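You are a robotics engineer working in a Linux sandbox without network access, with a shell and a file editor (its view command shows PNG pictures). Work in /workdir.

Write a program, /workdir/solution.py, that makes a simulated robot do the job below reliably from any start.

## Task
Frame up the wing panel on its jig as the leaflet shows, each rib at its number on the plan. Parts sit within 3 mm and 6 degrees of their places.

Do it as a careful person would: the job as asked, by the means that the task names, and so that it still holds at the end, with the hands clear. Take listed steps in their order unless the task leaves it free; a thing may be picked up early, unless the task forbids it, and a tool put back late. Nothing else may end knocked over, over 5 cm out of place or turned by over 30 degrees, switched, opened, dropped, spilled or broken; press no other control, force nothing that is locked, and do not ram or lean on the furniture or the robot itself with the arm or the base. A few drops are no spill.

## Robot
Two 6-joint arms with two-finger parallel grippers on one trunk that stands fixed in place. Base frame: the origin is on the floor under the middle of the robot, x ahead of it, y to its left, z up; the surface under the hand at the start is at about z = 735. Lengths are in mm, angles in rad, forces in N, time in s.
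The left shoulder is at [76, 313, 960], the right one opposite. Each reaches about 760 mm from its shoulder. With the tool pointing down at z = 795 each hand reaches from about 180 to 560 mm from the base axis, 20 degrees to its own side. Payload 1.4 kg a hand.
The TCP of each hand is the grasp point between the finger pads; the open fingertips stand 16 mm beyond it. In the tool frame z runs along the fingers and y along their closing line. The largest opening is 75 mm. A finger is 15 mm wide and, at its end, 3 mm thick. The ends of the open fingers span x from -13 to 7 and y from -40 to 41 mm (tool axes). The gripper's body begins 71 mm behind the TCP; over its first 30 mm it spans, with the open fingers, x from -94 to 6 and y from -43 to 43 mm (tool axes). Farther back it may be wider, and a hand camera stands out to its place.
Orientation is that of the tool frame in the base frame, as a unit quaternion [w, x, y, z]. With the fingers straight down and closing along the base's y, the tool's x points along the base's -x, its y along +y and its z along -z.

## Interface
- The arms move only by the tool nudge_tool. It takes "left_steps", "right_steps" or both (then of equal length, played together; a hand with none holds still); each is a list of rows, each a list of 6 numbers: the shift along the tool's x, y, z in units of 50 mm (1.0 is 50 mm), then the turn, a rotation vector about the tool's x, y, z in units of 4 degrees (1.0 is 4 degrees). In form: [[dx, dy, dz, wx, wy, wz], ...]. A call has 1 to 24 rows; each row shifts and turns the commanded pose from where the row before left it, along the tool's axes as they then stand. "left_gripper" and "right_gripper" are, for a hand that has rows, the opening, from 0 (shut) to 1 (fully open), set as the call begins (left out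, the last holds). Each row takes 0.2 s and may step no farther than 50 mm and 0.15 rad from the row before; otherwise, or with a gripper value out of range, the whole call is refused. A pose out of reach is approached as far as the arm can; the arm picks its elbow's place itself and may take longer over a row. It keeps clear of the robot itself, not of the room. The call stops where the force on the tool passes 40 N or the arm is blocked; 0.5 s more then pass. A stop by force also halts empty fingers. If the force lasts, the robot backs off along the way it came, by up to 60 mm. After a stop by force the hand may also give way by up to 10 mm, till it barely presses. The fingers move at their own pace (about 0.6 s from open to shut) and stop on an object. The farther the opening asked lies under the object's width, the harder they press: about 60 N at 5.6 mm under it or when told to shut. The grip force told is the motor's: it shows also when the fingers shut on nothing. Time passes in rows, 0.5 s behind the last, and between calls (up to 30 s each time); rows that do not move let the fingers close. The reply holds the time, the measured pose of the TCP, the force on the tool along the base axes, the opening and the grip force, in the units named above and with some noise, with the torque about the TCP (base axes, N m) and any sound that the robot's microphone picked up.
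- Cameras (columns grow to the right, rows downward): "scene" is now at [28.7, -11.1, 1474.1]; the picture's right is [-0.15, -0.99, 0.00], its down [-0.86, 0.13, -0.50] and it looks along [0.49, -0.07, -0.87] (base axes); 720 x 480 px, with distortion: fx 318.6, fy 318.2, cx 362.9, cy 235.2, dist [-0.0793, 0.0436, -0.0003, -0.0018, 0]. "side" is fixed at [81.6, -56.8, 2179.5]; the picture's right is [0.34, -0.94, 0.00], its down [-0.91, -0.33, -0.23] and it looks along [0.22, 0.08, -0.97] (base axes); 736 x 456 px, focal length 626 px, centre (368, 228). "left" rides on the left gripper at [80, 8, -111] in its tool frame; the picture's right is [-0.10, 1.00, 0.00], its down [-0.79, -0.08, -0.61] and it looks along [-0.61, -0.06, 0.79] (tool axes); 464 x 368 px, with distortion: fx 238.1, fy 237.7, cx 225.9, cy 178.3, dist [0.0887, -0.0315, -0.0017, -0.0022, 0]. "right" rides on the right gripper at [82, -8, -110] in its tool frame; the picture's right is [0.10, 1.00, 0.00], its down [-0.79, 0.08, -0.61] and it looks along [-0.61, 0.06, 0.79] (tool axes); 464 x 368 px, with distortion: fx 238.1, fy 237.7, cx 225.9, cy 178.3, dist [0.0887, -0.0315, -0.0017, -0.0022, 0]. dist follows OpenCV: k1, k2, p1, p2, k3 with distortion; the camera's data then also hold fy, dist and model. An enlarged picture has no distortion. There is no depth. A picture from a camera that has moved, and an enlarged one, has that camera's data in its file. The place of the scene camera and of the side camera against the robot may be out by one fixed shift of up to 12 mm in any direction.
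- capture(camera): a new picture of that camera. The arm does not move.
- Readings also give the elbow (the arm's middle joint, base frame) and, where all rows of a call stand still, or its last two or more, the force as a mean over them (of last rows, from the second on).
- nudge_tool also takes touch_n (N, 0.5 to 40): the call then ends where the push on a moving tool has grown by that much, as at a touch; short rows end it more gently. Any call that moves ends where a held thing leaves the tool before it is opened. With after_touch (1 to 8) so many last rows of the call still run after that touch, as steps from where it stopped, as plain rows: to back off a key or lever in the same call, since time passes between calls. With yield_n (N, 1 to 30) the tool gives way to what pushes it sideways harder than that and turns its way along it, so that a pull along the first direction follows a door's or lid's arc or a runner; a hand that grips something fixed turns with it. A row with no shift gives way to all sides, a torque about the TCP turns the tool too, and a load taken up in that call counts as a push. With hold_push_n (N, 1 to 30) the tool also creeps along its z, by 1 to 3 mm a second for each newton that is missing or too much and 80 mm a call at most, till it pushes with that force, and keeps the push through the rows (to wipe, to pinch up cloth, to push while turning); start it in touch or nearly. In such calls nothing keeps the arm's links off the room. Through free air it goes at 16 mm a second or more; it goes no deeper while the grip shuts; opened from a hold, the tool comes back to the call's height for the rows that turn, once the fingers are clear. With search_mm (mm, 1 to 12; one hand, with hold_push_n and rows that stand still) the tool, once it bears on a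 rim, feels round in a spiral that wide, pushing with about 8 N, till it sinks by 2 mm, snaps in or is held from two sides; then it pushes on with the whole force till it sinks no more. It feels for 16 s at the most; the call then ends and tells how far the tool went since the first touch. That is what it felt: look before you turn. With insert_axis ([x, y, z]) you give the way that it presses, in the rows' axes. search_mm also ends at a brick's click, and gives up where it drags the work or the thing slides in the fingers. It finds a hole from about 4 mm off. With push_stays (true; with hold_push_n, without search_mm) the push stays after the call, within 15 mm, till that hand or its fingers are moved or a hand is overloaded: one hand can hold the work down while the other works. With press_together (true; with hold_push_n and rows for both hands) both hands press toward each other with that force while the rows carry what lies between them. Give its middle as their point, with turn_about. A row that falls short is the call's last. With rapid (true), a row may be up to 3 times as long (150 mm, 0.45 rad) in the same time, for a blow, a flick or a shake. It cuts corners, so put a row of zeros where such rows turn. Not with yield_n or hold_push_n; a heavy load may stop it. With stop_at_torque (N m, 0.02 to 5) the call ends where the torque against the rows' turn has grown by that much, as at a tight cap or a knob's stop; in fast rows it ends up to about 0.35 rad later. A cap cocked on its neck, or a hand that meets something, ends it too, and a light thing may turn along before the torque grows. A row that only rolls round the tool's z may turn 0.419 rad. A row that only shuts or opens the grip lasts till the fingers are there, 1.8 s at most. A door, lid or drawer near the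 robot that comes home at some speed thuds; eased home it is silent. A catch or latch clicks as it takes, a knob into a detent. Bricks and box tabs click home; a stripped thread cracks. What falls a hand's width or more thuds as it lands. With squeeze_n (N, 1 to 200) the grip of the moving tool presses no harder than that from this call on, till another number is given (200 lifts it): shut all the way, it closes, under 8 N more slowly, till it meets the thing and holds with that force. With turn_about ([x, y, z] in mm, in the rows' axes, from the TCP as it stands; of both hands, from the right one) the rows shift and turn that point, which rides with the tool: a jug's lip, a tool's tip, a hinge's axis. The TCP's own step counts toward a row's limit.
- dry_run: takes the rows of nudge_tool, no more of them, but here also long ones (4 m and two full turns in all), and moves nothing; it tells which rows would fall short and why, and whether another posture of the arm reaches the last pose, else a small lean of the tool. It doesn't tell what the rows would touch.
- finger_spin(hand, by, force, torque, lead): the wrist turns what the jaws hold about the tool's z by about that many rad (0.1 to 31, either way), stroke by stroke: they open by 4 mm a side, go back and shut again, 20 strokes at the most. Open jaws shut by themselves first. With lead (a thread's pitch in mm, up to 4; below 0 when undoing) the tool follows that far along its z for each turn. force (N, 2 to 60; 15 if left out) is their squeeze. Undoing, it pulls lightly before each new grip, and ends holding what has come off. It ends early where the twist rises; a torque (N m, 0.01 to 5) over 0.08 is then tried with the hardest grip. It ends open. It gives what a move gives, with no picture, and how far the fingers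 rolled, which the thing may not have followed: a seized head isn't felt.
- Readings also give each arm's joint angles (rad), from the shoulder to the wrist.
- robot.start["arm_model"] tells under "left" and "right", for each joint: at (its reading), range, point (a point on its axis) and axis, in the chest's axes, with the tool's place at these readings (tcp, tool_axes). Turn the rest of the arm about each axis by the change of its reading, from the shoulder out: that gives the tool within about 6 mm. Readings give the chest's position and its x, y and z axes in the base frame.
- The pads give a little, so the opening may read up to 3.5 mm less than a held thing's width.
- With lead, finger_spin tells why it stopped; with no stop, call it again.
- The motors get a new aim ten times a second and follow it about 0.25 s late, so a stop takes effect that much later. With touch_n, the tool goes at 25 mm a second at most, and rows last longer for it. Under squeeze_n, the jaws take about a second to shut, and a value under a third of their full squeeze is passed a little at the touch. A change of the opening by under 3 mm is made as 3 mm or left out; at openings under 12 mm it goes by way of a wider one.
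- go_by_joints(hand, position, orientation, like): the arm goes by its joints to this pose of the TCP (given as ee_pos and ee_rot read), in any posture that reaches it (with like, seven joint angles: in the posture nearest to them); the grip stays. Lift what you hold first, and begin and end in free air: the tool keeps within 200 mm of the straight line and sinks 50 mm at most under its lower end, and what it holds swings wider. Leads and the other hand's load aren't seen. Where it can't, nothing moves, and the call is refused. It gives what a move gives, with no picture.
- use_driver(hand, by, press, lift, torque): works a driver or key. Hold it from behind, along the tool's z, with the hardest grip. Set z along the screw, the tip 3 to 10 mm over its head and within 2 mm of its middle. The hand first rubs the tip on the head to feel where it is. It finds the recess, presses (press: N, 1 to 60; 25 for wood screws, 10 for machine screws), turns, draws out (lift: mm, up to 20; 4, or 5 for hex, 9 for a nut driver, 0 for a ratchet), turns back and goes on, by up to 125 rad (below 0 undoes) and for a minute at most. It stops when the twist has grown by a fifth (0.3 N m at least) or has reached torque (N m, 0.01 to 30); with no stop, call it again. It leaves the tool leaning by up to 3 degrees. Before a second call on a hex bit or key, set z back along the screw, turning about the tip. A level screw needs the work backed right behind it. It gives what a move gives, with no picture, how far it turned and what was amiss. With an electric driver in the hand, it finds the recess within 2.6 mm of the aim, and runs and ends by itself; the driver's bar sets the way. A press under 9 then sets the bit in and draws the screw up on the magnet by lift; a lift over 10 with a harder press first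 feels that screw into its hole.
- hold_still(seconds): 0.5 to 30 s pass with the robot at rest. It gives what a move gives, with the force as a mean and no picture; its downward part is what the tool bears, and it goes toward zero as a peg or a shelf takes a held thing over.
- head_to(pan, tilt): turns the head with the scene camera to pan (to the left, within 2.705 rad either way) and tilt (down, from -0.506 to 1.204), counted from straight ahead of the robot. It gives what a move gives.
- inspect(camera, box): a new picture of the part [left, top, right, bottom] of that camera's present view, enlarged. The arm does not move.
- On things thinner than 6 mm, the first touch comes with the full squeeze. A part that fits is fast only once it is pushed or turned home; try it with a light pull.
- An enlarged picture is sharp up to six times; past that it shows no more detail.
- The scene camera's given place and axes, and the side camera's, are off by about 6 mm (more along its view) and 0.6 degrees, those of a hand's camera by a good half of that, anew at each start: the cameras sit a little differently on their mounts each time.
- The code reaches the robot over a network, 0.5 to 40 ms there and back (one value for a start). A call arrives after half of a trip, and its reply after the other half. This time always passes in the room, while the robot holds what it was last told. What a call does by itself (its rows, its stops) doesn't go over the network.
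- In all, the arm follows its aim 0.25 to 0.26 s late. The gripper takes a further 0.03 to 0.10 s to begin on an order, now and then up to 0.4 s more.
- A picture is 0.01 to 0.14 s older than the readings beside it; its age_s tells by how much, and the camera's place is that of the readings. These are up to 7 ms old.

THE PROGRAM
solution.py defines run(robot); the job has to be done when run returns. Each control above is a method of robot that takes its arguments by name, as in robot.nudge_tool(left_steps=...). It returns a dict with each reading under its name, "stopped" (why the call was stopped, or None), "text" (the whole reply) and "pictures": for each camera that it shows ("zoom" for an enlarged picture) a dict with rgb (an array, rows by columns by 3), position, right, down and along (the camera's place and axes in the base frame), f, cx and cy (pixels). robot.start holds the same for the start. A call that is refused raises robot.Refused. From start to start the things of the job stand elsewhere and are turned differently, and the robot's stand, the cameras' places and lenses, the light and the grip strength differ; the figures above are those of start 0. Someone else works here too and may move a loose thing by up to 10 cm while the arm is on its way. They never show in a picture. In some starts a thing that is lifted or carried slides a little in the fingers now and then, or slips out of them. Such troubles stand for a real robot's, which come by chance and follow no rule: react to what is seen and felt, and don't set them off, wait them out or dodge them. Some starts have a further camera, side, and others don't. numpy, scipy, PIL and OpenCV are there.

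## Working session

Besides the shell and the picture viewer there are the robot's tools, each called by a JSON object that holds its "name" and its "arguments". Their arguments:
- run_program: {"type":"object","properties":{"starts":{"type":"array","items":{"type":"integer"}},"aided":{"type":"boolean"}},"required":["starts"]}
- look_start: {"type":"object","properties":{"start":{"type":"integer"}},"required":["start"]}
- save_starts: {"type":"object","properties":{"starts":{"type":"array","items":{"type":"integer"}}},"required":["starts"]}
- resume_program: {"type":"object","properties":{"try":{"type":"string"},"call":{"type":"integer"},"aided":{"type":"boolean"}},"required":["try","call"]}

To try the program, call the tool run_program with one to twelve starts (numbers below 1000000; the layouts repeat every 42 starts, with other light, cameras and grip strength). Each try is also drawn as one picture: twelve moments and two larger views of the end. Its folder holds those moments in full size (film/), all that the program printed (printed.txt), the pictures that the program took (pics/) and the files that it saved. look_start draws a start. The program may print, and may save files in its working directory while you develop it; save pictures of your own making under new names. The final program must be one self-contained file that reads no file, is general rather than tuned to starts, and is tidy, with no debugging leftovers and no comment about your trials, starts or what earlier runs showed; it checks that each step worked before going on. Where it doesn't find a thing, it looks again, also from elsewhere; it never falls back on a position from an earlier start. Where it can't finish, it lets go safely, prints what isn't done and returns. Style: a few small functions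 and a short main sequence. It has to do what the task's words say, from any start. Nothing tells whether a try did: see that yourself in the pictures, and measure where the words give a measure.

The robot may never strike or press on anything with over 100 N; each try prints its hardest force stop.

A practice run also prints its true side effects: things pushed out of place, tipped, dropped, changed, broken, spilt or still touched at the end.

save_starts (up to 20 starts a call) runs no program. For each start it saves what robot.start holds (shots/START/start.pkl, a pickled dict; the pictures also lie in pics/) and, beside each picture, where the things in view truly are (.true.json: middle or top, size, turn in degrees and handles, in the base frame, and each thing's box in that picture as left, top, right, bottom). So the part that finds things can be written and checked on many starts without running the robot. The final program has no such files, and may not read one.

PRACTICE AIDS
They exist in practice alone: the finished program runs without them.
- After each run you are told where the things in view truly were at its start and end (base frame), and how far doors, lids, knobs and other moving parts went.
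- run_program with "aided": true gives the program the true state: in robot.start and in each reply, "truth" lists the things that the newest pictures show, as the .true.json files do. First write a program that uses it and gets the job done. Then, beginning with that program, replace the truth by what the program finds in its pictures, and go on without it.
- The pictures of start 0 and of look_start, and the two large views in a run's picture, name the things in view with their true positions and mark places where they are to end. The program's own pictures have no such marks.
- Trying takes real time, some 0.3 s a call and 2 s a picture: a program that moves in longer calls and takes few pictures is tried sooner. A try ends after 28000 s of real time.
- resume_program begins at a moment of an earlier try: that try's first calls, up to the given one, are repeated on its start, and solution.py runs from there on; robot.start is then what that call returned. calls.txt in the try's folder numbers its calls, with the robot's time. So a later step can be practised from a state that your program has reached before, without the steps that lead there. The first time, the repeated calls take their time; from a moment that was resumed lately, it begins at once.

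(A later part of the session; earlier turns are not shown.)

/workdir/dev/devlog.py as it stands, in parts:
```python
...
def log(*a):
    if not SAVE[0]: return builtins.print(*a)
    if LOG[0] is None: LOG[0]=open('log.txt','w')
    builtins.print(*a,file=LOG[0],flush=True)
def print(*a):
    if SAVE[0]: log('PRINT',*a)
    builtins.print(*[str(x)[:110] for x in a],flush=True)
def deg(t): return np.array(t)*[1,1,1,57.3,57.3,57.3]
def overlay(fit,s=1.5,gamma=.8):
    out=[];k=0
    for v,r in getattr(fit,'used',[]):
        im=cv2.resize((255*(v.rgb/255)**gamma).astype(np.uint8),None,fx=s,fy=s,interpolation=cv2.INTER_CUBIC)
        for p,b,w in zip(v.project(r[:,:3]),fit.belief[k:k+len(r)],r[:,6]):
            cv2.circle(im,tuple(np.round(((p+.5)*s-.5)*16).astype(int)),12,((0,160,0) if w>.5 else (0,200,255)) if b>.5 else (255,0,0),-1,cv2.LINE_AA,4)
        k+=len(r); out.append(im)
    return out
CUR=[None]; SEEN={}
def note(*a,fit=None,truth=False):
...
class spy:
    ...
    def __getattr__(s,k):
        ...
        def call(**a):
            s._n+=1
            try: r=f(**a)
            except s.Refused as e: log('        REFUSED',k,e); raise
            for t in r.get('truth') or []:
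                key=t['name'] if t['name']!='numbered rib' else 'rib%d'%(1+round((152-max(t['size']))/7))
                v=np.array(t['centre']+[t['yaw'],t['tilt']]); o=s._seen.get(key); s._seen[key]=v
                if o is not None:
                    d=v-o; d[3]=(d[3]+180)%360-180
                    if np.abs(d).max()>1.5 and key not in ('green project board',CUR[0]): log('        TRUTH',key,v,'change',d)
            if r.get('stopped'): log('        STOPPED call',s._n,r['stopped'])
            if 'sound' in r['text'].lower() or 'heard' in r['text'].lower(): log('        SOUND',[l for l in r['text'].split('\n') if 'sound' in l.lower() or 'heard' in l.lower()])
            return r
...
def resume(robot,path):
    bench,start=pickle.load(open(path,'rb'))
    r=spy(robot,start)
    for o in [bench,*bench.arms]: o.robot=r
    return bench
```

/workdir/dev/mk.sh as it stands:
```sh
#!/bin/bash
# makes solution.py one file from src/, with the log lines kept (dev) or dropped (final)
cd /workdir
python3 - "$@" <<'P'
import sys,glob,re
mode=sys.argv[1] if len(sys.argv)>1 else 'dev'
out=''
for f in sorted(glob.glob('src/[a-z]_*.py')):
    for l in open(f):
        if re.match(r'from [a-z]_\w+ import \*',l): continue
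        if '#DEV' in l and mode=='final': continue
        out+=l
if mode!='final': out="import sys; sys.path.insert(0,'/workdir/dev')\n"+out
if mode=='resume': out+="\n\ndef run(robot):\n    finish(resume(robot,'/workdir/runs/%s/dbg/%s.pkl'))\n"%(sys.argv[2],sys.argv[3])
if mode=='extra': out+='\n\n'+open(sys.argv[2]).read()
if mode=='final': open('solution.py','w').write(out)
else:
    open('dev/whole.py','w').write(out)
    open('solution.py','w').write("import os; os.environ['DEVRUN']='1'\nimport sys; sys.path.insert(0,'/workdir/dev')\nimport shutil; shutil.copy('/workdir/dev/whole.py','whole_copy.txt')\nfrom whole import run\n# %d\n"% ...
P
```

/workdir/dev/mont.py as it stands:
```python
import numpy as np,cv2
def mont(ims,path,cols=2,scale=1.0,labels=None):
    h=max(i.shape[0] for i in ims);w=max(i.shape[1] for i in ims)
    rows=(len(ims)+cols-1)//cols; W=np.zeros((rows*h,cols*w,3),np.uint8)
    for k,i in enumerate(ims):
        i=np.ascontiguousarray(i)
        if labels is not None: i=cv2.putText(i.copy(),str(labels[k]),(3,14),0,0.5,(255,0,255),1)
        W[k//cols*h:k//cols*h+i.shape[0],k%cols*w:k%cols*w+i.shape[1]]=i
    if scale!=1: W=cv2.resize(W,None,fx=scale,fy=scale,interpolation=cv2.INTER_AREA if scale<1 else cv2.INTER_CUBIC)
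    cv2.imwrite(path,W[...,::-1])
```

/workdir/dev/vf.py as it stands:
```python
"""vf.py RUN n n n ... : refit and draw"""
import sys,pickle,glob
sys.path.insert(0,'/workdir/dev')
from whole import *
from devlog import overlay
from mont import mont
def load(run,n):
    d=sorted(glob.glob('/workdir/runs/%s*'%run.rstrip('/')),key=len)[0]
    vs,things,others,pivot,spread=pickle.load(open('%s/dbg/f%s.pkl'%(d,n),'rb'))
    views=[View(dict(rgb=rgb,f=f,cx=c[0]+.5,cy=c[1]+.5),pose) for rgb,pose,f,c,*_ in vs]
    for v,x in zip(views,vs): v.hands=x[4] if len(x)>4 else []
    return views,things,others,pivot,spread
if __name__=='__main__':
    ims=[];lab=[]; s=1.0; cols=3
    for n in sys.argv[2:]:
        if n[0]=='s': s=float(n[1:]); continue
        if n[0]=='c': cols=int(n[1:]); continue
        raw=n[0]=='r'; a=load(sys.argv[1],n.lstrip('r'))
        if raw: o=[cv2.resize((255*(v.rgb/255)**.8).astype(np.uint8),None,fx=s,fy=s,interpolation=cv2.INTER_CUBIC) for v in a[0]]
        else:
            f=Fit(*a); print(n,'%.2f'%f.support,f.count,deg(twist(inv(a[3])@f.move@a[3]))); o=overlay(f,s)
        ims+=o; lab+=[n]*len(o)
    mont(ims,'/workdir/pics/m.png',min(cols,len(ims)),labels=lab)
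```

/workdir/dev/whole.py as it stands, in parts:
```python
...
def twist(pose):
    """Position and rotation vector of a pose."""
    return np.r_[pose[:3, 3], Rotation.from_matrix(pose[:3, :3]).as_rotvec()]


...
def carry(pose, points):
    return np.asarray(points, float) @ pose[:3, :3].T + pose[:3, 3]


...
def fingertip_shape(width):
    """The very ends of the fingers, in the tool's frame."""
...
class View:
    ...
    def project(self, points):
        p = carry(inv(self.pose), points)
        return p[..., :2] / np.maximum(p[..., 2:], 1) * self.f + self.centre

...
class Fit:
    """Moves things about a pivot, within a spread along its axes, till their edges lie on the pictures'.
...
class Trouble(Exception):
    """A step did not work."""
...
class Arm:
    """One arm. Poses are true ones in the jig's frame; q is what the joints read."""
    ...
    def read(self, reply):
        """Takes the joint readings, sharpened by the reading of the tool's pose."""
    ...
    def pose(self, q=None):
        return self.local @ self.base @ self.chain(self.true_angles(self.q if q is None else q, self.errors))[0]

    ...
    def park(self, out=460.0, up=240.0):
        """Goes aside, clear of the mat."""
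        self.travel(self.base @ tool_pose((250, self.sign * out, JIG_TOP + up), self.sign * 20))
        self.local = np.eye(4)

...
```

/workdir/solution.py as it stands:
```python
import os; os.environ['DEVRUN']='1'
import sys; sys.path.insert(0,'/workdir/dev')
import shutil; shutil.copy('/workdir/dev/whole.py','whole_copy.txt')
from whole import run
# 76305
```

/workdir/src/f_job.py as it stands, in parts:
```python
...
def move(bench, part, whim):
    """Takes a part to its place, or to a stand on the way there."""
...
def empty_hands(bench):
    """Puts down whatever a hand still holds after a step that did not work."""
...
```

```bash
cd /workdir; echo --- 26; sed -n '/== checkpoint leading/,$p' runs/031_start26/log.txt | head -32 | cut -c1-260; echo --- 21; sed -n '/== checkpoint trailing/,$p' runs/031_start21/log.txt | grep -v -E "^ *\[|^parts|^confirm (rib|spar|top|tip)" | head -34 | cut -c1-190
```

```text
--- 26
== checkpoint leading edge calls 58 robot time 134.4 real 269 cpu 36
plan leading edge 118.45 right [  97.46   -4.4    15.84  -49.12   26.26 -165.82] [-80.     5.8    0.     0.     0.   -87.19] 
      settle 1 1.10 [-1.11  0.25 -0.69 -0.15  0.17  0.1 ] 
   register 0.78 762 [ 9.46  5.01  0.12  0.25 -0.13  0.36] [f16]
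  locate 0.88 123 [-0.73  0.07  0.06  0.05  0.03 -0.21] doubt [1.81 0.12 0.29 0.2  0.09 0.06] [f17]
        STOPPED call 64 stopped in row 5 (right hand): the force on the tool passed its limit at 40 N (the readings are from after the stop); the commanded pose is now the measured one
SHORT ['stops so far: 1, the hardest at 40 N', 'stopped in row 5 (right hand): the force on the tool passed its limit at 40 N (the readings are from after the stop); the commanded pose is now the measured one'] 
PRINT leading edge: the right arm stopped in row 5 (right hand): the force on the tool passed its limit at 40 N (the readings are from after the stop); the commanded pose is now the measured one
        TRUTH trailing edge strip [629. -64. 762. -85.   0.] change [-5.  0.  0. -1.  0.]
        STOPPED call 70 stopped in row 4 (right hand): the force on the tool passed its limit at 40 N (the readings are from after the stop); the commanded pose is now the measured one
SHORT ['stops so far: 2, the hardest at 40 N', 'stopped in row 4 (right hand): the force on the tool passed its limit at 40 N (the readings are from after the stop); the commanded pose is now the measured one'] 
PRINT leading edge: the right arm stopped in row 4 (right hand): the force on the tool passed its limit at 40 N (the readings are from after the stop); the commanded pose is now the measured one
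        STOPPED call 76 stopped in row 4 (right hand): the force on the tool passed its limit at 40 N (the readings are from after the stop); the commanded pose is now the measured one
SHORT ['stops so far: 3, the hardest at 40 N', 'stopped in row 4 (right hand): the force on the tool passed its limit at 40 N (the readings are from after the stop); the commanded pose is now the measured one'] 
PRINT leading edge: the right arm stopped in row 4 (right hand): the force on the tool passed its limit at 40 N (the readings are from after the stop); the commanded pose is now the measured one
        STOPPED call 82 stopped in row 4 (right hand): the force on the tool passed its limit at 40 N (the readings are from after the stop); the commanded pose is now the measured one
SHORT ['stops so far: 4, the hardest at 40 N', 'stopped in row 4 (right hand): the force on the tool passed its limit at 40 N (the readings are from after the stop); the commanded pose is now the measured one'] 
PRINT leading edge: the right arm stopped in row 4 (right hand): the force on the tool passed its limit at 40 N (the readings are from after the stop); the commanded pose is now the measured one
        STOPPED call 88 stopped in row 4 (right hand): the force on the tool passed its limit at 40 N (the readings are from after the stop); the commanded pose is now the measured one
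SHORT ['stops so far: 5, the hardest at 40 N', 'stopped in row 4 (right hand): the force on the tool passed its limit at 40 N (the readings are from after the stop); the commanded pose is now the measured one'] 
PRINT leading edge: the right arm stopped in row 4 (right hand): the force on the tool passed its limit at 40 N (the readings are from after the stop); the commanded pose is now the measured one
        STOPPED call 94 stopped in row 4 (right hand): the force on the tool passed its limit at 40 N (the readings are from after the stop); the commanded pose is now the measured one
SHORT ['stops so far: 6, the hardest at 40 N', 'stopped in row 4 (right hand): the force on the tool passed its limit at 40 N (the readings are from after the stop); the commanded pose is now the measured one'] 
PRINT leading edge: the right arm stopped in row 4 (right hand): the force on the tool passed its limit at 40 N (the readings are from after the stop); the commanded pose is now the measured one
        STOPPED call 100 stopped in row 3 (right hand): the force on the tool passed its limit at 40 N (the readings are from after the stop); the commanded pose is now the measured one
SHORT ['stops so far: 7, the hardest at 40 N', 'stopped in row 3 (right hand): the force on the tool passed its limit at 40 N (the readings are from after the stop); the commanded pose is now the measured one'] 
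PRINT leading edge: the right arm stopped in row 3 (right hand): the force on the tool passed its limit at 40 N (the readings are from after the stop); the commanded pose is now the measured one
PRINT the leading edge is not in its place
        STOPPED call 106 stopped in row 3 (right hand): the force on the tool passed its limit at 40 N (the readings are from after the stop); the commanded pose is now the measured one
SHORT ['stops so far: 8, the hardest at 40 N', 'stopped in row 3 (right hand): the force on the tool passed its limit at 40 N (the readings are from after the stop); the commanded pose is now the measured one'] 
PRINT Not done: leading edge, trailing edge, spar web, rib W1, rib W2, rib W3, rib W4, rib W5, rib W6, rib W7, rib W8, rib W9, top spar, tip block
--- 21
== checkpoint trailing edge calls 106 robot time 235.2 real 425 cpu 42
plan trailing edge 147.03 right [  95.4    -4.68   10.7   -37.67   26.92 -169.94] [ 60.81   5.3    0.    -0.    -0.   -96.04] 
      settle 1 5.11 [ 0.42 -0.19  5.08  0.03 -0.19  0.09] 
   register 0.80 669 [ 2.58  0.36  0.22 -0.13 -0.02  0.15] [f31]
  locate 0.90 167 [ 0.41 -0.05 -0.01  0.01  0.02 -0.04] doubt [1.63 0.09 0.25 0.2  0.09 0.04] [f32]
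      settle 2 0.87 [-0.82 -0.38 -0.58  0.01  0.08  0.1 ] 
  closed 4.60 50.30 [-0.61 -1.3   2.55 -0.25  0.03  0.2 ] 
PRINT trailing edge: the trailing edge is not between the fingers
jig [0.33 0.88 0.88] [ 0.08 -0.03 -0.   -0.    0.   -0.  ] [f33]
confirm trailing edge [0.89 0.46] [136.38   6.4   -3.57   0.55  -1.27 -87.25] [f34]
plan trailing edge 150.41 right [  97.46   -4.4     9.85  -49.12   26.26 -165.82] [ 60.81   5.3    0.    -0.    -0.   -96.04] 
      settle 1 3.63 [ 0.61 -0.5   3.57 -0.02 -0.28  0.01] 
   register 0.76 761 [ 3.    0.73  0.55 -0.08 -0.24  0.23] [f47]
  locate 0.90 155 [-1.22 -0.18  0.04 -0.03  0.16  0.14] doubt [1.74 0.09 0.24 0.2  0.08 0.04] [f48]
      settle 1 0.53 [-0.21  0.61  0.29 -0.07 -0.    0.07] 
  closed 5.10 49.40 [ 0.75 -1.81 -1.47 -0.4   0.01  0.08] 
PRINT trailing edge: the trailing edge is not between the fingers
jig [0.32 0.87 0.87] [ 0.03  0.   -0.   -0.    0.   -0.  ] [f49]
confirm trailing edge [0.89 0.39] [131.47   7.23  -1.78   0.69  -1.22 -85.27] [f50]
plan trailing edge 146.91 right [  95.4    -4.68   10.7   -37.67   26.92 -169.94] [ 60.81   5.3    0.    -0.    -0.   -96.04] 
      settle 1 4.23 [-2.09 -0.85 -3.81 -0.25  0.56  0.02] 
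   register 0.72 638 [ 3.29 -0.82  0.97 -0.28 -0.16  0.46] [f63]
   WIDE 0.66 0.84 [-9.27  0.2  -1.9   0.33  1.22  0.65] 
  locate 0.84 178 [-9.27  0.2  -1.9   0.33  1.22  0.65] doubt [1.67 0.11 0.25 0.2  0.09 0.05] [f64]
      settle 3 1.09 [ 0.96  0.19  0.81  0.12 -0.05 -0.1 ] 
  closed 5.70 49.90 [ 1.56 -7.71 -8.23 -1.3  -0.37  0.5 ] 
PRINT trailing edge: the trailing edge is not between the fingers
jig [0.31 0.32 0.88] [-0.02 -0.06 -0.   -0.    0.    0.  ] [f65]
confirm trailing edge [0.89 0.42] [135.65   8.63  -1.91   0.98  -0.9  -83.91] [f66]
plan trailing edge 166.26 right [  97.46   -4.4     9.85  -49.12   26.26 -165.82] [ 60.81   5.3    0.    -0.    -0.   -96.04] 
      settle 1 2.83 [ 0.04 -0.49  2.8   0.03 -0.04 -0.06] 
   register 0.73 735 [ 3.46  0.41  0.31 -0.09 -0.32  0.21] [f79]
  locate 0.87 145 [-3.18 -0.2  -0.01 -0.02  0.3   0.25] doubt [1.76 0.1  0.24 0.2  0.08 0.05] [f80]
      settle 3 0.88 [-0.68 -0.58 -0.57 -0.11  0.08  0.03] 
```

```bash
cd /workdir; for s in 29 22 30; do echo --- $s; sed -n '/== checkpoint trailing/,/== checkpoint spar/p' runs/031_start$s/log.txt | grep -v -E "^ *\[|^parts|^confirm (rib|spar|top|tip)|register" | head -30 | cut -c1-170; done
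```

```text
--- 29
== checkpoint trailing edge calls 111 robot time 235.7 real 415 cpu 42
plan trailing edge 145.92 left [-97.46  -4.4    9.85  17.5  -32.73  -5.18] [ 60.81   5.3    0.    -0.    -0.   -96.04] 
      settle 1 4.03 [ 0.69 -0.73  3.92  0.   -0.44  0.05] 
  locate 0.87 164 [ 0.8   0.05 -0.15  0.01 -0.06  0.07] doubt [1.77 0.09 0.24 0.2  0.08 0.04] [f39]
      settle 1 0.95 [-0.82  0.95 -0.18  0.07  0.36  0.08] 
  closed 19.80 51.30 [ 0.81 -0.37 -2.49  0.15 -0.11 -0.15] 
      settle 1 2.34 [ 1.58  0.65  1.28 -0.1  -0.12  0.12] 
  sight trailing edge 0.35 96 moved [-0.49  6.64 15.15 -6.24  0.12 -0.24] doubt [0.09 0.26 0.15 0.28 0.04 0.06] [f43]
  RETRY the trailing edge is not where it should be 
PRINT trailing edge: the trailing edge is not where it should be
jig [0.34 0.81 0.81] [ 0.21 -0.16  0.   -0.   -0.    0.  ] [f44]
confirm trailing edge [0.   0.66] [ 62.17   6.2    5.46  17.79 -23.28 -95.2 ] [f45]
plan trailing edge 82.48 left [-52.46   0.    12.24   0.   -33.     0.  ] [ 60.81   5.3    0.    -0.    -0.   -96.04] 
      settle 1 2.81 [ 0.24 -1.39  2.58 -0.1  -0.28 -0.03] 
   WIDE 0.69 0.82 [ 2.8   0.3  -3.93 -0.33  1.01  0.65] 
  locate 0.82 125 [ 2.8   0.3  -3.93 -0.33  1.01  0.65] doubt [1.64 0.1  0.25 0.2  0.09 0.06] [f59]
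      settle 4 0.50 [-0.37  0.33  0.34 -0.27 -0.13 -0.2 ] 
  closed 0.00 39.60 [ -0.87 -10.6  -13.9   -1.17   0.53   0.04] 
PRINT trailing edge: the trailing edge is not between the fingers
jig [0.32 0.81 0.81] [ 0.06 -0.01  0.   -0.   -0.    0.  ] [f60]
confirm trailing edge [0.78 0.72] [ 63.59   5.42   3.14  23.16 -27.44 -93.59] [f61]
plan trailing edge 89.91 left [-52.46   0.    12.24   0.   -33.     0.  ] [ 60.81   5.3    0.    -0.    -0.   -96.04] 
      settle 1 2.45 [ 0.78  0.33  2.36  0.07 -0.14  0.03] 
  locate 0.84 128 [ 0.16  0.12 -0.22  0.    0.04  0.26] doubt [1.66 0.13 0.26 0.2  0.09 0.07] [f75]
      settle 1 0.98 [-0.59 -0.9   0.54 -0.26  0.18 -0.06] 
  closed 0.00 39.60 [ -1.29  -8.26 -13.51   0.    -0.02  -0.05] 
PRINT trailing edge: the trailing edge is not between the fingers
jig [0.32 0.82 0.81] [ 0.  0.  0. -0. -0. -0.] [f76]
confirm trailing edge [0.79 0.77] [ 64.06   5.41   2.79  23.91 -28.11 -93.35] [f77]
plan trailing edge 91.09 right [ 95.4   -0.    13.13  38.96  -0.   175.75] [ 60.81   5.3    0.    -0.    -0.   -96.04] 
--- 22
== checkpoint trailing edge calls 96 robot time 211.6 real 377 cpu 42
plan trailing edge 135.58 right [  95.4    -4.68   10.7   -37.67   26.92 -169.94] [ 60.81   5.3    0.    -0.    -0.   -96.04] 
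      settle 1 3.41 [-0.   -2.03  3.07 -0.35 -0.29 -0.2 ] 
  locate 0.90 159 [ 0.2  -0.   -0.01  0.    0.05 -0.04] doubt [1.66 0.09 0.25 0.2  0.09 0.04] [f32]
      settle 2 0.60 [-0.1  -0.8  -0.32  0.25 -0.02 -0.14] 
  closed 19.90 50.30 [-0.72 -0.72 -1.94 -0.17 -0.12  0.18] 
      settle 1 1.24 [ 0.2  -0.92  1.73 -0.08 -0.45  0.15] 
  sight trailing edge 0.85 294 moved [ -1.19   0.87  -0.3  -19.33  -0.    -0.15] doubt [0.11 0.05 0.16 0.22 0.04 0.02] [f36]
  at [ 1.59  0.08 23.39  1.79 18.64 -0.12] true [ 63.   5.  25. -91.  19.]
      settle 6 0.66 [-0.15  0.6  -0.   -0.    0.09 -0.04] 
      lower [ 0.02  0.59  2.47  0.02  0.03 -0.05] [-1.  -0.7  4.9] 
  sight trailing edge 0.51 83 moved [-0.16  0.26  0.54  8.28 -0.78 -0.83] doubt [0.23 0.06 0.32 0.34 0.09 0.02] [f40]
  at [ 2.38  0.96  8.48 -1.53 -8.15 -0.66] true [ 62.   5.  11. -93.  60.]
  down off 4.84 4.33 rest 7.80 
  RETRY the trailing edge has not gone in 
PRINT trailing edge: the trailing edge has not gone in
jig [0.34 0.81 0.81] [ 0.28 -0.04  0.    0.   -0.   -0.  ] [f41]
confirm trailing edge [0.88 0.89] [ 60.23   5.66   0.36   0.12  -0.46 -96.11] [f42]
plan trailing edge 65.33 right [ 92.69  -0.    13.84  23.5   -0.   178.47] [ 60.81   5.3    0.    -0.    -0.   -96.04] 
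      settle 1 1.93 [ 1.14 -1.86  1.15  0.01 -0.2  -0.02] 
  locate 0.90 131 [ 0.    0.38 -0.05 -0.01  0.03  0.25] doubt [2.   0.09 0.28 0.2  0.1  0.05] [f56]
      settle 2 0.70 [ 0.36  0.64  0.45  0.06 -0.15  0.02] 
  closed 20.60 49.90 [ 0.67 -0.11 -3.37 -0.1  -0.05  0.03] 
      settle 1 0.96 [-0.55  0.74 -0.15 -0.17 -0.02 -0.06] 
  sight trailing edge 0.87 243 moved [-0.15 -0.05 -1.74  0.07  0.24 -0.17] doubt [0.08 0.04 0.18 0.25 0.05 0.01] [f60]
  at [ 0.    0.64 20.59  0.07 -0.13 -0.19] true [ 60.   6.  23. -90.   1.]
      settle 14 0.27 [-0.09 -0.14  0.65  0.02 -0.04 -0.01] 
      lower [ 1.53  0.92  5.86  0.16 -0.39 -0.23] [1.1 0.  5.3] 
  sight trailing edge 0.84 232 moved [-0.37  0.08  1.22 -1.47  1.14 -0.5 ] doubt [0.11 0.04 0.18 0.25 0.05 0.01] [f64]
  at [ 2.81  1.15  4.47  1.62  1.02 -0.84] true [ 63.   6.   8. -91.   2.]
--- 30
== checkpoint trailing edge calls 92 robot time 205.8 real 386 cpu 45
plan trailing edge 128.37 right [  92.69   -4.9    11.38  -22.91   27.56 -174.02] [ 60.81   5.3    0.    -0.    -0.   -96.04] 
      settle 1 3.83 [ 0.69 -1.2   3.65 -0.11 -0.53  0.21] 
  locate 0.85 121 [ 0.    0.23 -0.39 -0.03  0.06  0.03] doubt [2.   0.11 0.28 0.2  0.1  0.06] [f32]
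      settle 1 0.57 [ 0.82 -0.09  0.1   0.06  0.08 -0.05] 
  closed 19.80 51.60 [ 0.56 -2.51 -1.51 -0.26  0.1   0.26] 
      settle 1 1.99 [ 0.64 -1.54  0.91 -0.23 -0.28  0.19] 
  sight trailing edge 0.80 251 moved [  0.77   1.12  -0.45 -19.46   0.62   0.  ] doubt [0.13 0.05 0.16 0.18 0.04 0.02] [f36]
  at [ 1.72 -1.85 22.85  2.37 18.86  0.05] true [ 62.   5.  26. -90.  20.]
      settle 7 0.58 [ 0.43  0.08  0.53 -0.03 -0.06  0.06] 
      lower [ 1.06  0.47  1.81  0.17 -0.4   0.01] [ 0.5 -1.5  4.4] 
   WIDE 0.29 0.43 [-11.38   4.51   3.05  12.36   1.03   0.19] 
  sight trailing edge 0.43 135 moved [-11.38   4.51   3.05  12.36   1.03   0.19] doubt [0.19 0.05 0.31 0.37 0.09 0.02] [f40]
  RETRY the trailing edge is not where it should be 
PRINT trailing edge: the trailing edge is not where it should be
jig [0.33 0.85 0.85] [ 0.06  0.13  0.   -0.   -0.   -0.  ] [f41]
confirm trailing edge [0.23 0.89] [ 55.08  11.45   6.15   1.6    0.74 -94.12] [f42]
plan trailing edge 64.31 right [ 95.4   -0.    13.13  38.96  -0.   175.75] [ 60.81   5.3    0.    -0.    -0.   -96.04] 
      settle 1 2.97 [ 0.73 -0.48  2.88  0.05 -0.3  -0.17] 
  locate 0.89 147 [-0.76  0.12  0.06 -0.    0.04  0.3 ] doubt [1.68 0.09 0.26 0.2  0.09 0.05] [f56]
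      settle 1 0.51 [ 0.35  0.18  0.4   0.18 -0.07  0.22] 
  closed 20.80 51.90 [ 0.44  0.9  -1.08  0.24 -0.13  0.01] 
      settle 1 1.93 [ 0.2  -1.04 -0.92 -0.31  0.15 -0.21] 
  sight trailing edge 0.86 285 moved [ 1.03  0.17 -1.03 -0.34  0.32  0.3 ] doubt [0.08 0.04 0.14 0.21 0.04 0.02] [f60]
  at [ 0.04 -2.06 19.44  0.12  0.46  0.1 ] true [ 60.   4.  22. -90.   1.]
      settle 14 0.64 [-0.02  0.08  0.6   0.01 -0.19  0.12] 
      lower [ 0.11  0.95  4.02 -0.11 -0.06  0.02] [-1.5 -1.6  5.4] 
  sight trailing edge 0.79 231 moved [-0.28 -0.12  0.07 -1.12  0.86 -0.26] doubt [0.19 0.04 0.15 0.21 0.04 0.02] [f64]
  at [ 0.36  1.31  4.02  0.9   0.94 -0.22] true [ 61.   7.   8. -90.   1.]
  down off 1.45 4.52 rest 2.35 
```

```bash
cd /workdir; sed -n 58,72p runs/031_start26/calls.txt | cut -c1-200; ls runs/031_start26/film runs/031_start26/pics | tail -40 | tr '\n' ' '; grep -A9 calibrated runs/031_start26/log.txt | cut -c1-200
```

```text
58 134.4 s nudge_tool
59 137.6 s nudge_tool
60 143.0 s nudge_tool
61 144.1 s nudge_tool
62 147.0 s nudge_tool
63 147.0 s inspect
64 149.5 s nudge_tool
65 150.2 s go_by_joints
66 151.0 s go_by_joints
67 151.7 s go_by_joints
68 152.5 s go_by_joints
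69 154.8 s nudge_tool
70 156.1 s nudge_tool
71 156.9 s go_by_joints
72 157.6 s go_by_joints
011_zoom.json 011_zoom.png 012_zoom.json 012_zoom.png 013_zoom.json 013_zoom.png 015_zoom.json 015_zoom.png 016_zoom.json 016_zoom.png 020_zoom.json 020_zoom.png 021_zoom.json 021_zoom.png 025_zoom.json 025_zoom.png 029_zoom.json 029_zoom.png 033_zoom.json 033_zoom.png 038_zoom.json 038_zoom.png 045_zoom.json 045_zoom.png 046_zoom.json 046_zoom.png 050_zoom.json 050_zoom.png 054_zoom.json 054_zoom.png 058_zoom.json 058_zoom.png 062_zoom.json 062_zoom.png 066_zoom.json 066_zoom.png 071_zoom.json 071_zoom.png 080_zoom.json 080_zoom.png calibrated [  0.45  42.99 -21.19  93.76  -7.37  62.32   0.    -4.25  -0.83  -0.    -0.     0.  ] [ 2.5   0.4  -0.85  0.36 -0.04  0.4   0.09  0.19  0.06] 
 [[-1.15 -0.99 -1.24  0.37  0.02  0.18]
 [-0.5   0.86 -0.15  0.03 -0.28 -0.16]
 [ 0.06  0.67 -0.79  0.77  0.59 -0.33]
 [ 0.4  -0.38  1.16 -0.81 -0.35  0.4 ]
 [ 0.52 -1.01  0.69  0.06  0.42 -0.01]
 [ 0.77  0.85  0.09 -0.12 -0.27  0.16]] 
      settle 1 0.86 [ 0.43 -0.31  0.76  0.06 -0.22  0.05] 
   register 0.86 874 [ 0.65 -0.15 -0.62 -0.06 -0.21 -0.23] [f15]
calibrated [  0.68  39.34 -18.7   91.68  -8.12  63.25  -0.    -3.05   0.46   0.     0.     0.  ] [ 2.54  0.37 -0.91  0.41 -0.04  0.43  0.25  0.28  0.02] 
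 [[-1.32 -0.99 -1.25  0.41  0.02  0.16]
 [-0.27  0.96 -0.17 -0.    0.11 -0.12]
 [ 0.08  0.72 -0.89  0.71  0.69 -0.3 ]
 [ 0.43 -0.29  1.07 -0.75 -0.26  0.36]
 [ 0.7  -0.83  0.66 -0.04  0.66  0.04]
 [ 0.62  0.92  0.01 -0.19 -0.33  0.12]
 [-0.18 -0.4   0.25  0.29 -0.56  0.02]] 
== checkpoint leading edge calls 58 robot time 134.4 real 269 cpu 36
plan leading edge 118.45 right [  97.46   -4.4    15.84  -49.12   26.26 -165.82] [-80.     5.8    0.     0.     0.   -87.19] 
```

View /workdir/runs/031_start26/film.png

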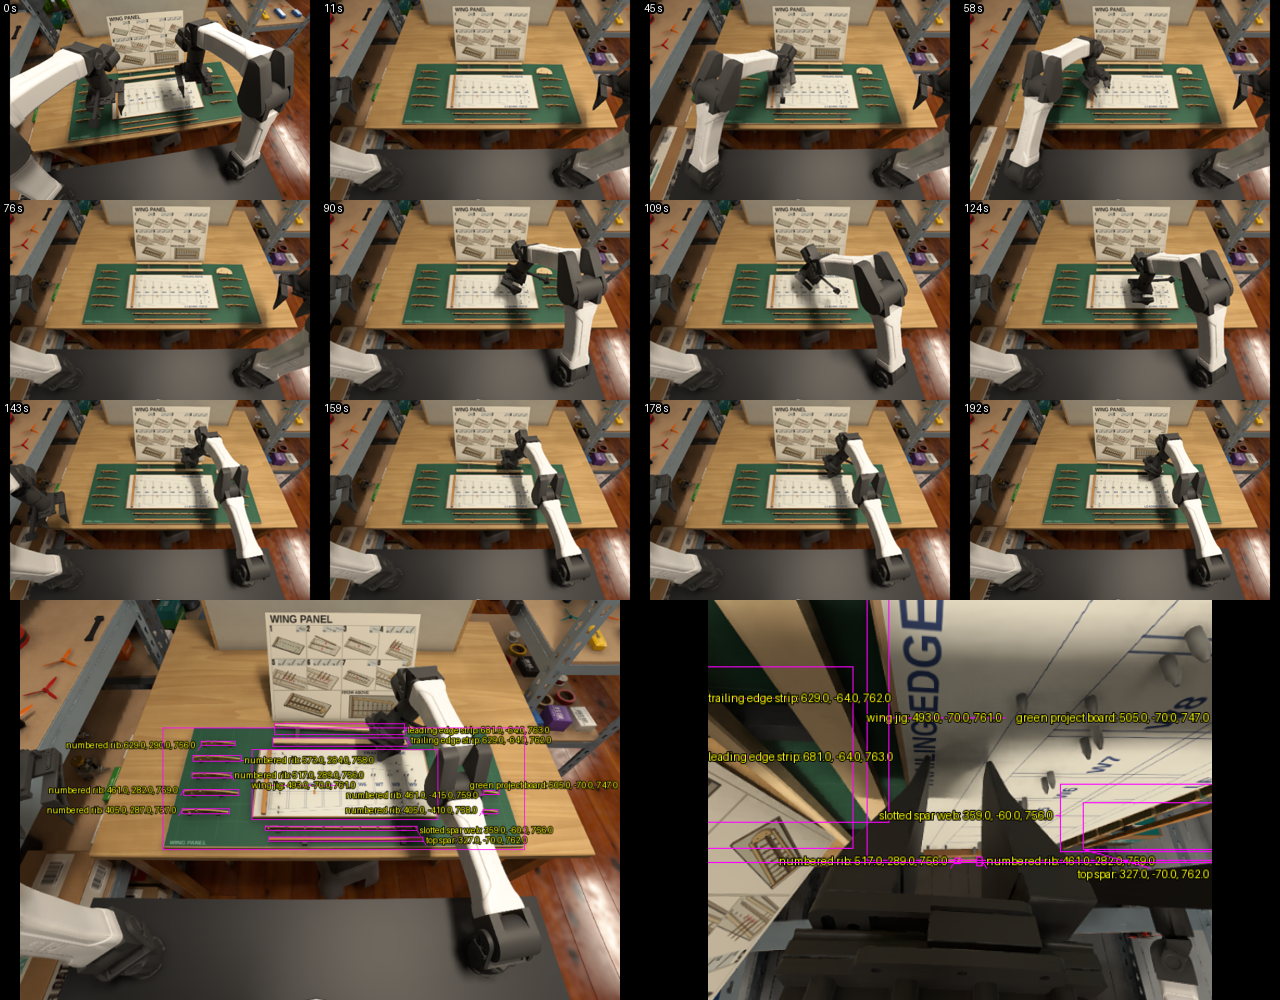

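```bash
cd /workdir; python3 - <<'E'
s=open('dev/devlog.py').read()
s=s.replace("            if r.get('stopped'): log(","            if VERB[0] and k!='inspect': log('          call',s._n,k,[(h,np.array(r[h+'_joint angles'])[[0,1,3,4,5,6]].round(3).tolist(),r[h+'_contact_force'],r[h+'_ee_pos']) for h in VERB[0]])\n            if r.get('stopped'): log(")
s=s.replace("CUR=[None]; SEEN={}","CUR=[None]; SEEN={}; VERB=[None]")
s=s.replace("log('        STOPPED call',s._n,r['stopped'])","log('        STOPPED call',s._n,r['stopped'][:90],[(h,np.array(r[h+'_joint angles'])[[0,1,3,4,5,6]].round(2).tolist(),r[h+'_contact_force']) for h in ('left','right') if h in r['stopped']])")
open('dev/devlog.py','w').write(s)
E
cat > dev/x1.py <<'E'
def run(robot):
    import devlog; devlog.VERB[0]=['right']
    bench=resume(robot,'/workdir/runs/031_start26/dbg/leading_edge.pkl')
    part=bench.parts[0]
    try: move(bench,part,0)
    except Trouble as e:
        devlog.log(e); devlog.log(bench.arms[1].reply['text'])
        try:
            empty_hands(bench); bench.arms[1].park()
        except Trouble as e: devlog.log(e)
E
dev/mk.sh extra dev/x1.py
```

```text
(no output)
```

{"name": "resume_program", "arguments": {"try": "031_start26", "call": 58, "aided": true}}

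```text
start 26: the program ran to its end; ended at 156 s after 14 calls; force stops 2, the hardest at 40 N; side effects: none; picture: runs/032_start26/film.png
truly, at the start (base frame, mm): wing jig middle [493.0, -70.0, 761.0], turned -90.0 degrees; leading edge strip middle [680.0, -64.0, 767.0], turned -93.0 degrees; trailing edge strip middle [634.0, -64.0, 762.0], turned -84.0 degrees; slotted spar web middle [359.0, -60.0, 756.0], turned -90.0 degrees; numbered rib middle [461.0, -415.0, 759.0], turned -180.0 degrees; numbered rib middle [461.0, 282.0, 759.0], turned 180.0 degrees; numbered rib middle [573.0, -412.0, 758.0], turned 180.0 degrees; numbered rib middle [573.0, 284.0, 758.0], turned 180.0 degrees; numbered rib middle [405.0, -410.0, 758.0], turned -180.0 degrees; numbered rib middle [405.0, 287.0, 757.0], turned -180.0 degrees; numbered rib middle [517.0, -407.0, 757.0], turned 180.0 degrees; numbered rib middle [517.0, 289.0, 756.0], turned 180.0 degrees; numbered rib middle [629.0, 290.0, 756.0], turned 180.0 degrees; top spar middle [327.0, -70.0, 762.0], turned -90.0 degrees; wing tip block middle [636.0, -384.0, 753.0], turned -4.0 degrees; green project board middle [505.0, -70.0, 747.0], turned -90.0 degrees
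truly, at the end (base frame, mm): wing jig middle [493.0, -70.0, 761.0], turned -90.0 degrees; leading edge strip middle [671.0, -63.0, 763.0], turned -94.0 degrees; trailing edge strip middle [625.0, -65.0, 762.0], turned -86.0 degrees; slotted spar web middle [359.0, -60.0, 756.0], turned -90.0 degrees; numbered rib middle [461.0, -415.0, 759.0], turned 180.0 degrees; numbered rib middle [461.0, 282.0, 759.0], turned -180.0 degrees; numbered rib middle [573.0, -412.0, 758.0], turned 180.0 degrees; numbered rib middle [573.0, 284.0, 758.0], turned 180.0 degrees; numbered rib middle [405.0, -410.0, 758.0], turned 180.0 degrees; numbered rib middle [405.0, 287.0, 757.0], turned 180.0 degrees; numbered rib middle [517.0, -407.0, 757.0], turned 180.0 degrees; numbered rib middle [517.0, 289.0, 756.0], turned 180.0 degrees; numbered rib middle [629.0, 290.0, 756.0], turned 180.0 degrees; top spar middle [327.0, -70.0, 762.0], turned -90.0 degrees; wing tip block middle [636.0, -384.0, 753.0], turned -4.0 degrees; green project board middle [505.0, -70.0, 747.0], turned -90.0 degrees
```

```bash
cd /workdir; cut -c1-250 $(ls -d runs/032*)/log.txt | head -60
```

```text
plan leading edge 118.45 right [  97.46   -4.4    15.84  -49.12   26.26 -165.82] [-80.     5.8    0.     0.     0.   -87.19] 
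          call 1 nudge_tool [('right', [-0.649, 0.035, 1.688, 1.316, 1.58, -0.36], [-5.1, 4.4, -4.2], [260.0, -473.3, 1002.8])]
          call 2 nudge_tool [('right', [0.168, 1.18, 0.67, 0.764, 1.068, -1.44], [-4.1, -1.8, 2.3], [676.7, -153.2, 840.3])]
          call 3 nudge_tool [('right', [0.168, 1.204, 0.691, 0.723, 1.065, -1.449], [-6.4, -1.2, 2.2], [677.5, -153.0, 821.6])]
          call 4 nudge_tool [('right', [0.166, 1.208, 0.689, 0.721, 1.065, -1.449], [-8.9, -2.2, 2.2], [678.0, -153.5, 820.9])]
      settle 1 1.39 [-1.62  0.15  0.75  0.06  0.22  0.03] 
   register 0.77 791 [ 9.12  4.93  0.03  0.2  -0.14  0.39] [f1]
  locate 0.85 122 [-0.93  0.2   0.08  0.06  0.04 -0.2 ] doubt [1.82 0.12 0.29 0.2  0.09 0.06] [f2]
        TRUTH leading edge strip [671. -64. 764. -95.  92.] change [-9.  0. -3. -2. 92.]
          call 6 nudge_tool [('right', [0.159, 1.295, 0.538, 0.689, 1.061, -1.468], [-25.7, -3.7, 3.4], [707.2, -153.2, 828.2])]
        TRUTH leading edge strip [671. -63. 763. -95.  90.] change [ 0.  1. -1.  0. -2.]
          call 7 nudge_tool [('right', [0.159, 1.325, 0.548, 0.716, 1.061, -1.47], [12.5, 1.5, -1.2], [695.5, -154.9, 801.9])]
        STOPPED call 7 stopped in row 1 (right hand): the force on the tool passed its limit at 40 N (the reading [('right', [0.16, 1.32, 0.55, 0.72, 1.06, -1.47], [12.5, 1.5, -1.2])]
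SHORT ['stops so far: 1, the hardest at 40 N', 'stopped in row 1 (right hand): the force on the tool passed its limit at 40 N (the readings are from after the stop); the commanded pose is now the measured one'] 
        TRUTH leading edge strip [676. -63. 763. -93.  90.] change [5. 0. 0. 2. 0.]
          call 8 go_by_joints [('right', [0.159, 1.328, 0.564, 0.703, 1.061, -1.47], [9.4, 1.3, -1.9], [693.8, -155.2, 794.9])]
          call 9 go_by_joints [('right', [0.159, 1.314, 0.569, 0.703, 1.061, -1.47], [-13.6, -1.0, -0.6], [694.8, -155.2, 802.2])]
the right arm stopped in row 1 (right hand): the force on the tool passed its limit at 40 N (the readings are from after the stop); the commanded pose is now the measured one
time: 151.2
left_ee_pos: [249.6, 395.8, 899.3]
left_ee_rot: [-0.001, -0.177, 0.984, -0.002]
left_contact_force: [-0.2, -1.0, -0.2]
left_wrist_torque: [0.01, -0.01, -0.02]
left_width: 75.2
left_finger_force: 0.0
left_joint angles: [-0.45, -0.002, 0.0, 2.154, 0.993, 1.569, -0.094]
left_elbow: [78.1, 308.1, 1224.0]
right_ee_pos: [694.8, -155.2, 802.2]
right_ee_rot: [-0.358, 0.724, -0.589, -0.031]
right_contact_force: [-13.6, -1.0, -0.6]
right_wrist_torque: [0.03, -0.11, -0.01]
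right_width: 29.6
right_finger_force: 0.0
right_joint angles: [0.159, 1.314, 0.0, 0.569, 0.703, 1.061, -1.47]
right_elbow: [332.2, -257.2, 1027.1]
chest position: [-0.0, 0.0, 960.1]
chest axes: [[1.0, 0.0, 0.0], [0.0, 1.0, 0.0], [0.0, 0.0, 1.0]]
head pan, tilt: [0.0, 1.052]
stops so far: 1, the hardest at 40 N
          call 10 go_by_joints [('right', [0.159, 1.314, 0.569, 0.703, 1.061, -1.47], [-14.1, -0.9, 0.1], [694.8, -155.2, 802.1])]
          call 11 go_by_joints [('right', [0.159, 1.321, 0.553, 0.712, 1.061, -1.47], [-0.5, 0.1, -0.5], [695.4, -154.8, 802.0])]
        TRUTH leading edge strip [671. -63. 763. -94.  90.] change [-5.  0.  0. -1.  0.]
        TRUTH trailing edge strip [625. -65. 762. -86.   0.] change [-9. -1.  0. -2.  0.]
          call 12 nudge_tool [('right', [0.159, 1.293, 0.583, 0.78, 1.058, -1.47], [4.2, 0.6, -1.2], [678.8, -157.0, 801.0])]
        STOPPED call 12 stopped in row 4 (right hand): the force on the tool passed its limit at 40 N (the reading [('right', [0.16, 1.29, 0.58, 0.78, 1.06, -1.47], [4.2, 0.6, -1.2])]
SHORT ['stops so far: 2, the hardest at 40 N', 'stopped in row 4 (right hand): the force on the tool passed its limit at 40 N (the readings are from after the stop); the commanded pose is now the measured one'] 
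          call 13 go_by_joints [('right', [0.159, 1.319, 0.585, 0.787, 1.058, -1.47], [15.1, 1.7, -1.9], [672.9, -157.5, 783.9])]
          call 14 go_by_joints [('right', [0.159, 1.307, 0.602, 0.771, 1.058, -1.47], [10.1, 0.9, -2.3], [673.8, -157.7, 786.5])]
the right arm stopped in row 4 (right hand): the force on the tool passed its limit at 40 N (the readings are from after the stop); the commanded pose is now the measured one
```

```bash
cd /workdir; cat > dev/x1.py <<'E'
def run(robot):
    import devlog; devlog.VERB[0]=['right']
    bench=resume(robot,'/workdir/runs/031_start26/dbg/leading_edge.pkl')
    part=bench.parts[0]; arm=bench.arms[1]
    old=Arm.send
    def send(self,path,opening=None,**o):
        if self is arm and not np.allclose(self.local,np.eye(4)):
            for q in path:
                old(self,[q],opening,**o)
                devlog.log('aim',q.round(3).tolist(),'cmd',self.command[:3,3],'true aim',self.pose(q)[:3,3],'true',self.pose()[:3,3], [l for l in self.reply['text'].split('\n') if not l.startswith(('left','right','chest','head'))])
            raise Trouble('end')
        old(self,path,opening,**o)
    Arm.send=send
    try: move(bench,part,0)
    except Trouble as e:
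        devlog.log(e, part.pose)
E
dev/mk.sh extra dev/x1.py
```

```text
(no output)
```

{"name": "resume_program", "arguments": {"try": "031_start26", "call": 58, "aided": true}}

```text
start 26: the program ran to its end; ended at 152 s after 10 calls; force stops 1, the hardest at 40 N; side effects: none; picture: runs/033_start26/film.png
truly, at the start (base frame, mm): wing jig middle [493.0, -70.0, 761.0], turned -90.0 degrees; leading edge strip middle [680.0, -64.0, 767.0], turned -93.0 degrees; trailing edge strip middle [634.0, -64.0, 762.0], turned -84.0 degrees; slotted spar web middle [359.0, -60.0, 756.0], turned -90.0 degrees; numbered rib middle [461.0, -415.0, 759.0], turned -180.0 degrees; numbered rib middle [461.0, 282.0, 759.0], turned 180.0 degrees; numbered rib middle [573.0, -412.0, 758.0], turned 180.0 degrees; numbered rib middle [573.0, 284.0, 758.0], turned 180.0 degrees; numbered rib middle [405.0, -410.0, 758.0], turned -180.0 degrees; numbered rib middle [405.0, 287.0, 757.0], turned -180.0 degrees; numbered rib middle [517.0, -407.0, 757.0], turned 180.0 degrees; numbered rib middle [517.0, 289.0, 756.0], turned 180.0 degrees; numbered rib middle [629.0, 290.0, 756.0], turned 180.0 degrees; top spar middle [327.0, -70.0, 762.0], turned -90.0 degrees; wing tip block middle [636.0, -384.0, 753.0], turned -4.0 degrees; green project board middle [505.0, -70.0, 747.0], turned -90.0 degrees
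truly, at the end (base frame, mm): wing jig middle [493.0, -70.0, 761.0], turned -90.0 degrees; leading edge strip middle [680.0, -64.0, 767.0], turned -93.0 degrees; trailing edge strip middle [634.0, -64.0, 762.0], turned -84.0 degrees; slotted spar web middle [359.0, -60.0, 756.0], turned -90.0 degrees; numbered rib middle [461.0, -415.0, 759.0], turned -180.0 degrees; numbered rib middle [461.0, 282.0, 759.0], turned -180.0 degrees; numbered rib middle [573.0, -412.0, 758.0], turned -180.0 degrees; numbered rib middle [573.0, 284.0, 758.0], turned -180.0 degrees; numbered rib middle [405.0, -410.0, 758.0], turned -180.0 degrees; numbered rib middle [405.0, 287.0, 757.0], turned -180.0 degrees; numbered rib middle [517.0, -407.0, 757.0], turned -180.0 degrees; numbered rib middle [517.0, 289.0, 756.0], turned -180.0 degrees; numbered rib middle [629.0, 290.0, 756.0], turned -180.0 degrees; top spar middle [327.0, -70.0, 762.0], turned -90.0 degrees; wing tip block middle [636.0, -384.0, 753.0], turned -4.0 degrees; wing leaflet middle [825.0, -70.0, 868.0], turned -90.0 degrees
```

```bash
cd /workdir; cut -c1-250 $(ls -d runs/033*)/log.txt | tail -n +5 | head -40
```

```text
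          call 4 nudge_tool [('right', [0.168, 1.215, 0.677, 0.726, 1.068, -1.45], [2.9, -0.7, 2.9], [678.8, -153.2, 820.3])]
      settle 1 0.74 [-0.92  0.44  0.1  -0.16  0.13  0.13] 
   register 0.77 771 [ 9.54  5.01  0.02  0.18 -0.15  0.34] [f1]
  locate 0.88 111 [-0.81  0.02  0.08  0.04  0.03 -0.19] doubt [1.82 0.14 0.29 0.2  0.09 0.07] [f2]
          call 6 nudge_tool [('right', [0.162, 1.234, 0.648, 0.717, 1.066, -1.452], [-17.2, -2.5, 0.6], [685.7, -155.5, 821.2])]
aim [0.16, 1.269, 0.62, 0.745, 1.062, -1.45] cmd [ 681.04 -156.69  806.21] true aim [173.24 -93.72  25.73] true [178.76 -92.44  39.79] ['time: 148.9']
          call 7 nudge_tool [('right', [0.161, 1.279, 0.599, 0.735, 1.066, -1.454], [-16.0, -0.9, 1.5], [686.3, -155.5, 808.2])]
aim [0.158, 1.308, 0.567, 0.756, 1.052, -1.46] cmd [ 684.79 -155.6   800.38] true aim [176.75 -92.67  19.72] true [178.69 -92.58  27.12] ['time: 149.6']
        TRUTH leading edge strip [682. -64. 768. -93.  12.] change [ 2.  0.  1.  0. 12.]
          call 8 nudge_tool [('right', [0.159, 1.318, 0.574, 0.737, 1.056, -1.459], [13.0, 1.8, -1.9], [685.7, -155.6, 794.1])]
        STOPPED call 8 stopped in row 1 (right hand): the force on the tool passed its limit at 40 N (the reading [('right', [0.16, 1.32, 0.57, 0.74, 1.06, -1.46], [13.0, 1.8, -1.9])]
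SHORT ['stops so far: 1, the hardest at 40 N', 'stopped in row 1 (right hand): the force on the tool passed its limit at 40 N (the readings are from after the stop); the commanded pose is now the measured one'] 
        TRUTH leading edge strip [680. -64. 767. -93.   0.] change [ -2.   0.  -1.   0. -12.]
          call 9 go_by_joints [('right', [0.159, 1.302, 0.571, 0.717, 1.054, -1.457], [0.5, -0.1, 1.3], [693.0, -154.2, 807.9])]
          call 10 go_by_joints [('right', [0.159, 1.302, 0.571, 0.717, 1.054, -1.457], [1.2, -0.3, 1.9], [693.0, -154.3, 807.7])]
the right arm stopped in row 1 (right hand): the force on the tool passed its limit at 40 N (the readings are from after the stop); the commanded pose is now the measured one [[ -0.     1.    -0.01 187.52]
 [ -1.    -0.     0.     6.76]
 [  0.     0.01   1.    -3.49]
 [  0.     0.     0.     1.  ]]
```

```bash
cd /workdir/dev; grep -n "fingertips" ../runs/031_start26/log.txt; cat > t25.py <<'E'
from vf import *
bench,start=pickle.load(open('../runs/031_start26/dbg/leading_edge.pkl','rb'))
arm=bench.arms[1]; print(deg(twist(arm.mount)))
a=load('033_start26','2'); v=a[0][0]; f=Fit(*a); im=overlay(f,2)[0]
tool=v.pose@inv(arm.mount); print(tool)
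full=cv2.resize((255*(v.rgb/255)**.7).astype(np.uint8),None,fx=2,fy=2,interpolation=cv2.INTER_CUBIC)
for p in v.project(carry(tool,fingertip_shape(29.6).edges[:,:3])): cv2.circle(full,tuple(np.round(p*2+.5).astype(int)),1,(255,0,0),-1)
for s,P in a[1]+a[2]:
    for p in v.project(carry(P,s.edges[:,:3])):
        if abs(p).max()<3000: cv2.circle(full,tuple(np.round(p*2+.5).astype(int)),1,(0,0,255),-1)
cv2.imwrite('../pics/m.png',full[...,::-1])
E
python3 t25.py
```

```text
32:fingertips 0.90 [ 2.47 -0.29 -0.07 -0.    0.    0.  ] [f2]
43:fingertips 0.87 [ 6.61  2.33 -5.92 -0.    0.    0.  ] [f8]
[  74.91   -9.38 -104.65  -30.28  -27.68   80.98]
[[  0.16  -0.95   0.26 171.68]
 [ -0.84   0.     0.54 -90.26]
 [ -0.51  -0.31  -0.8   39.52]
 [  0.     0.    
```

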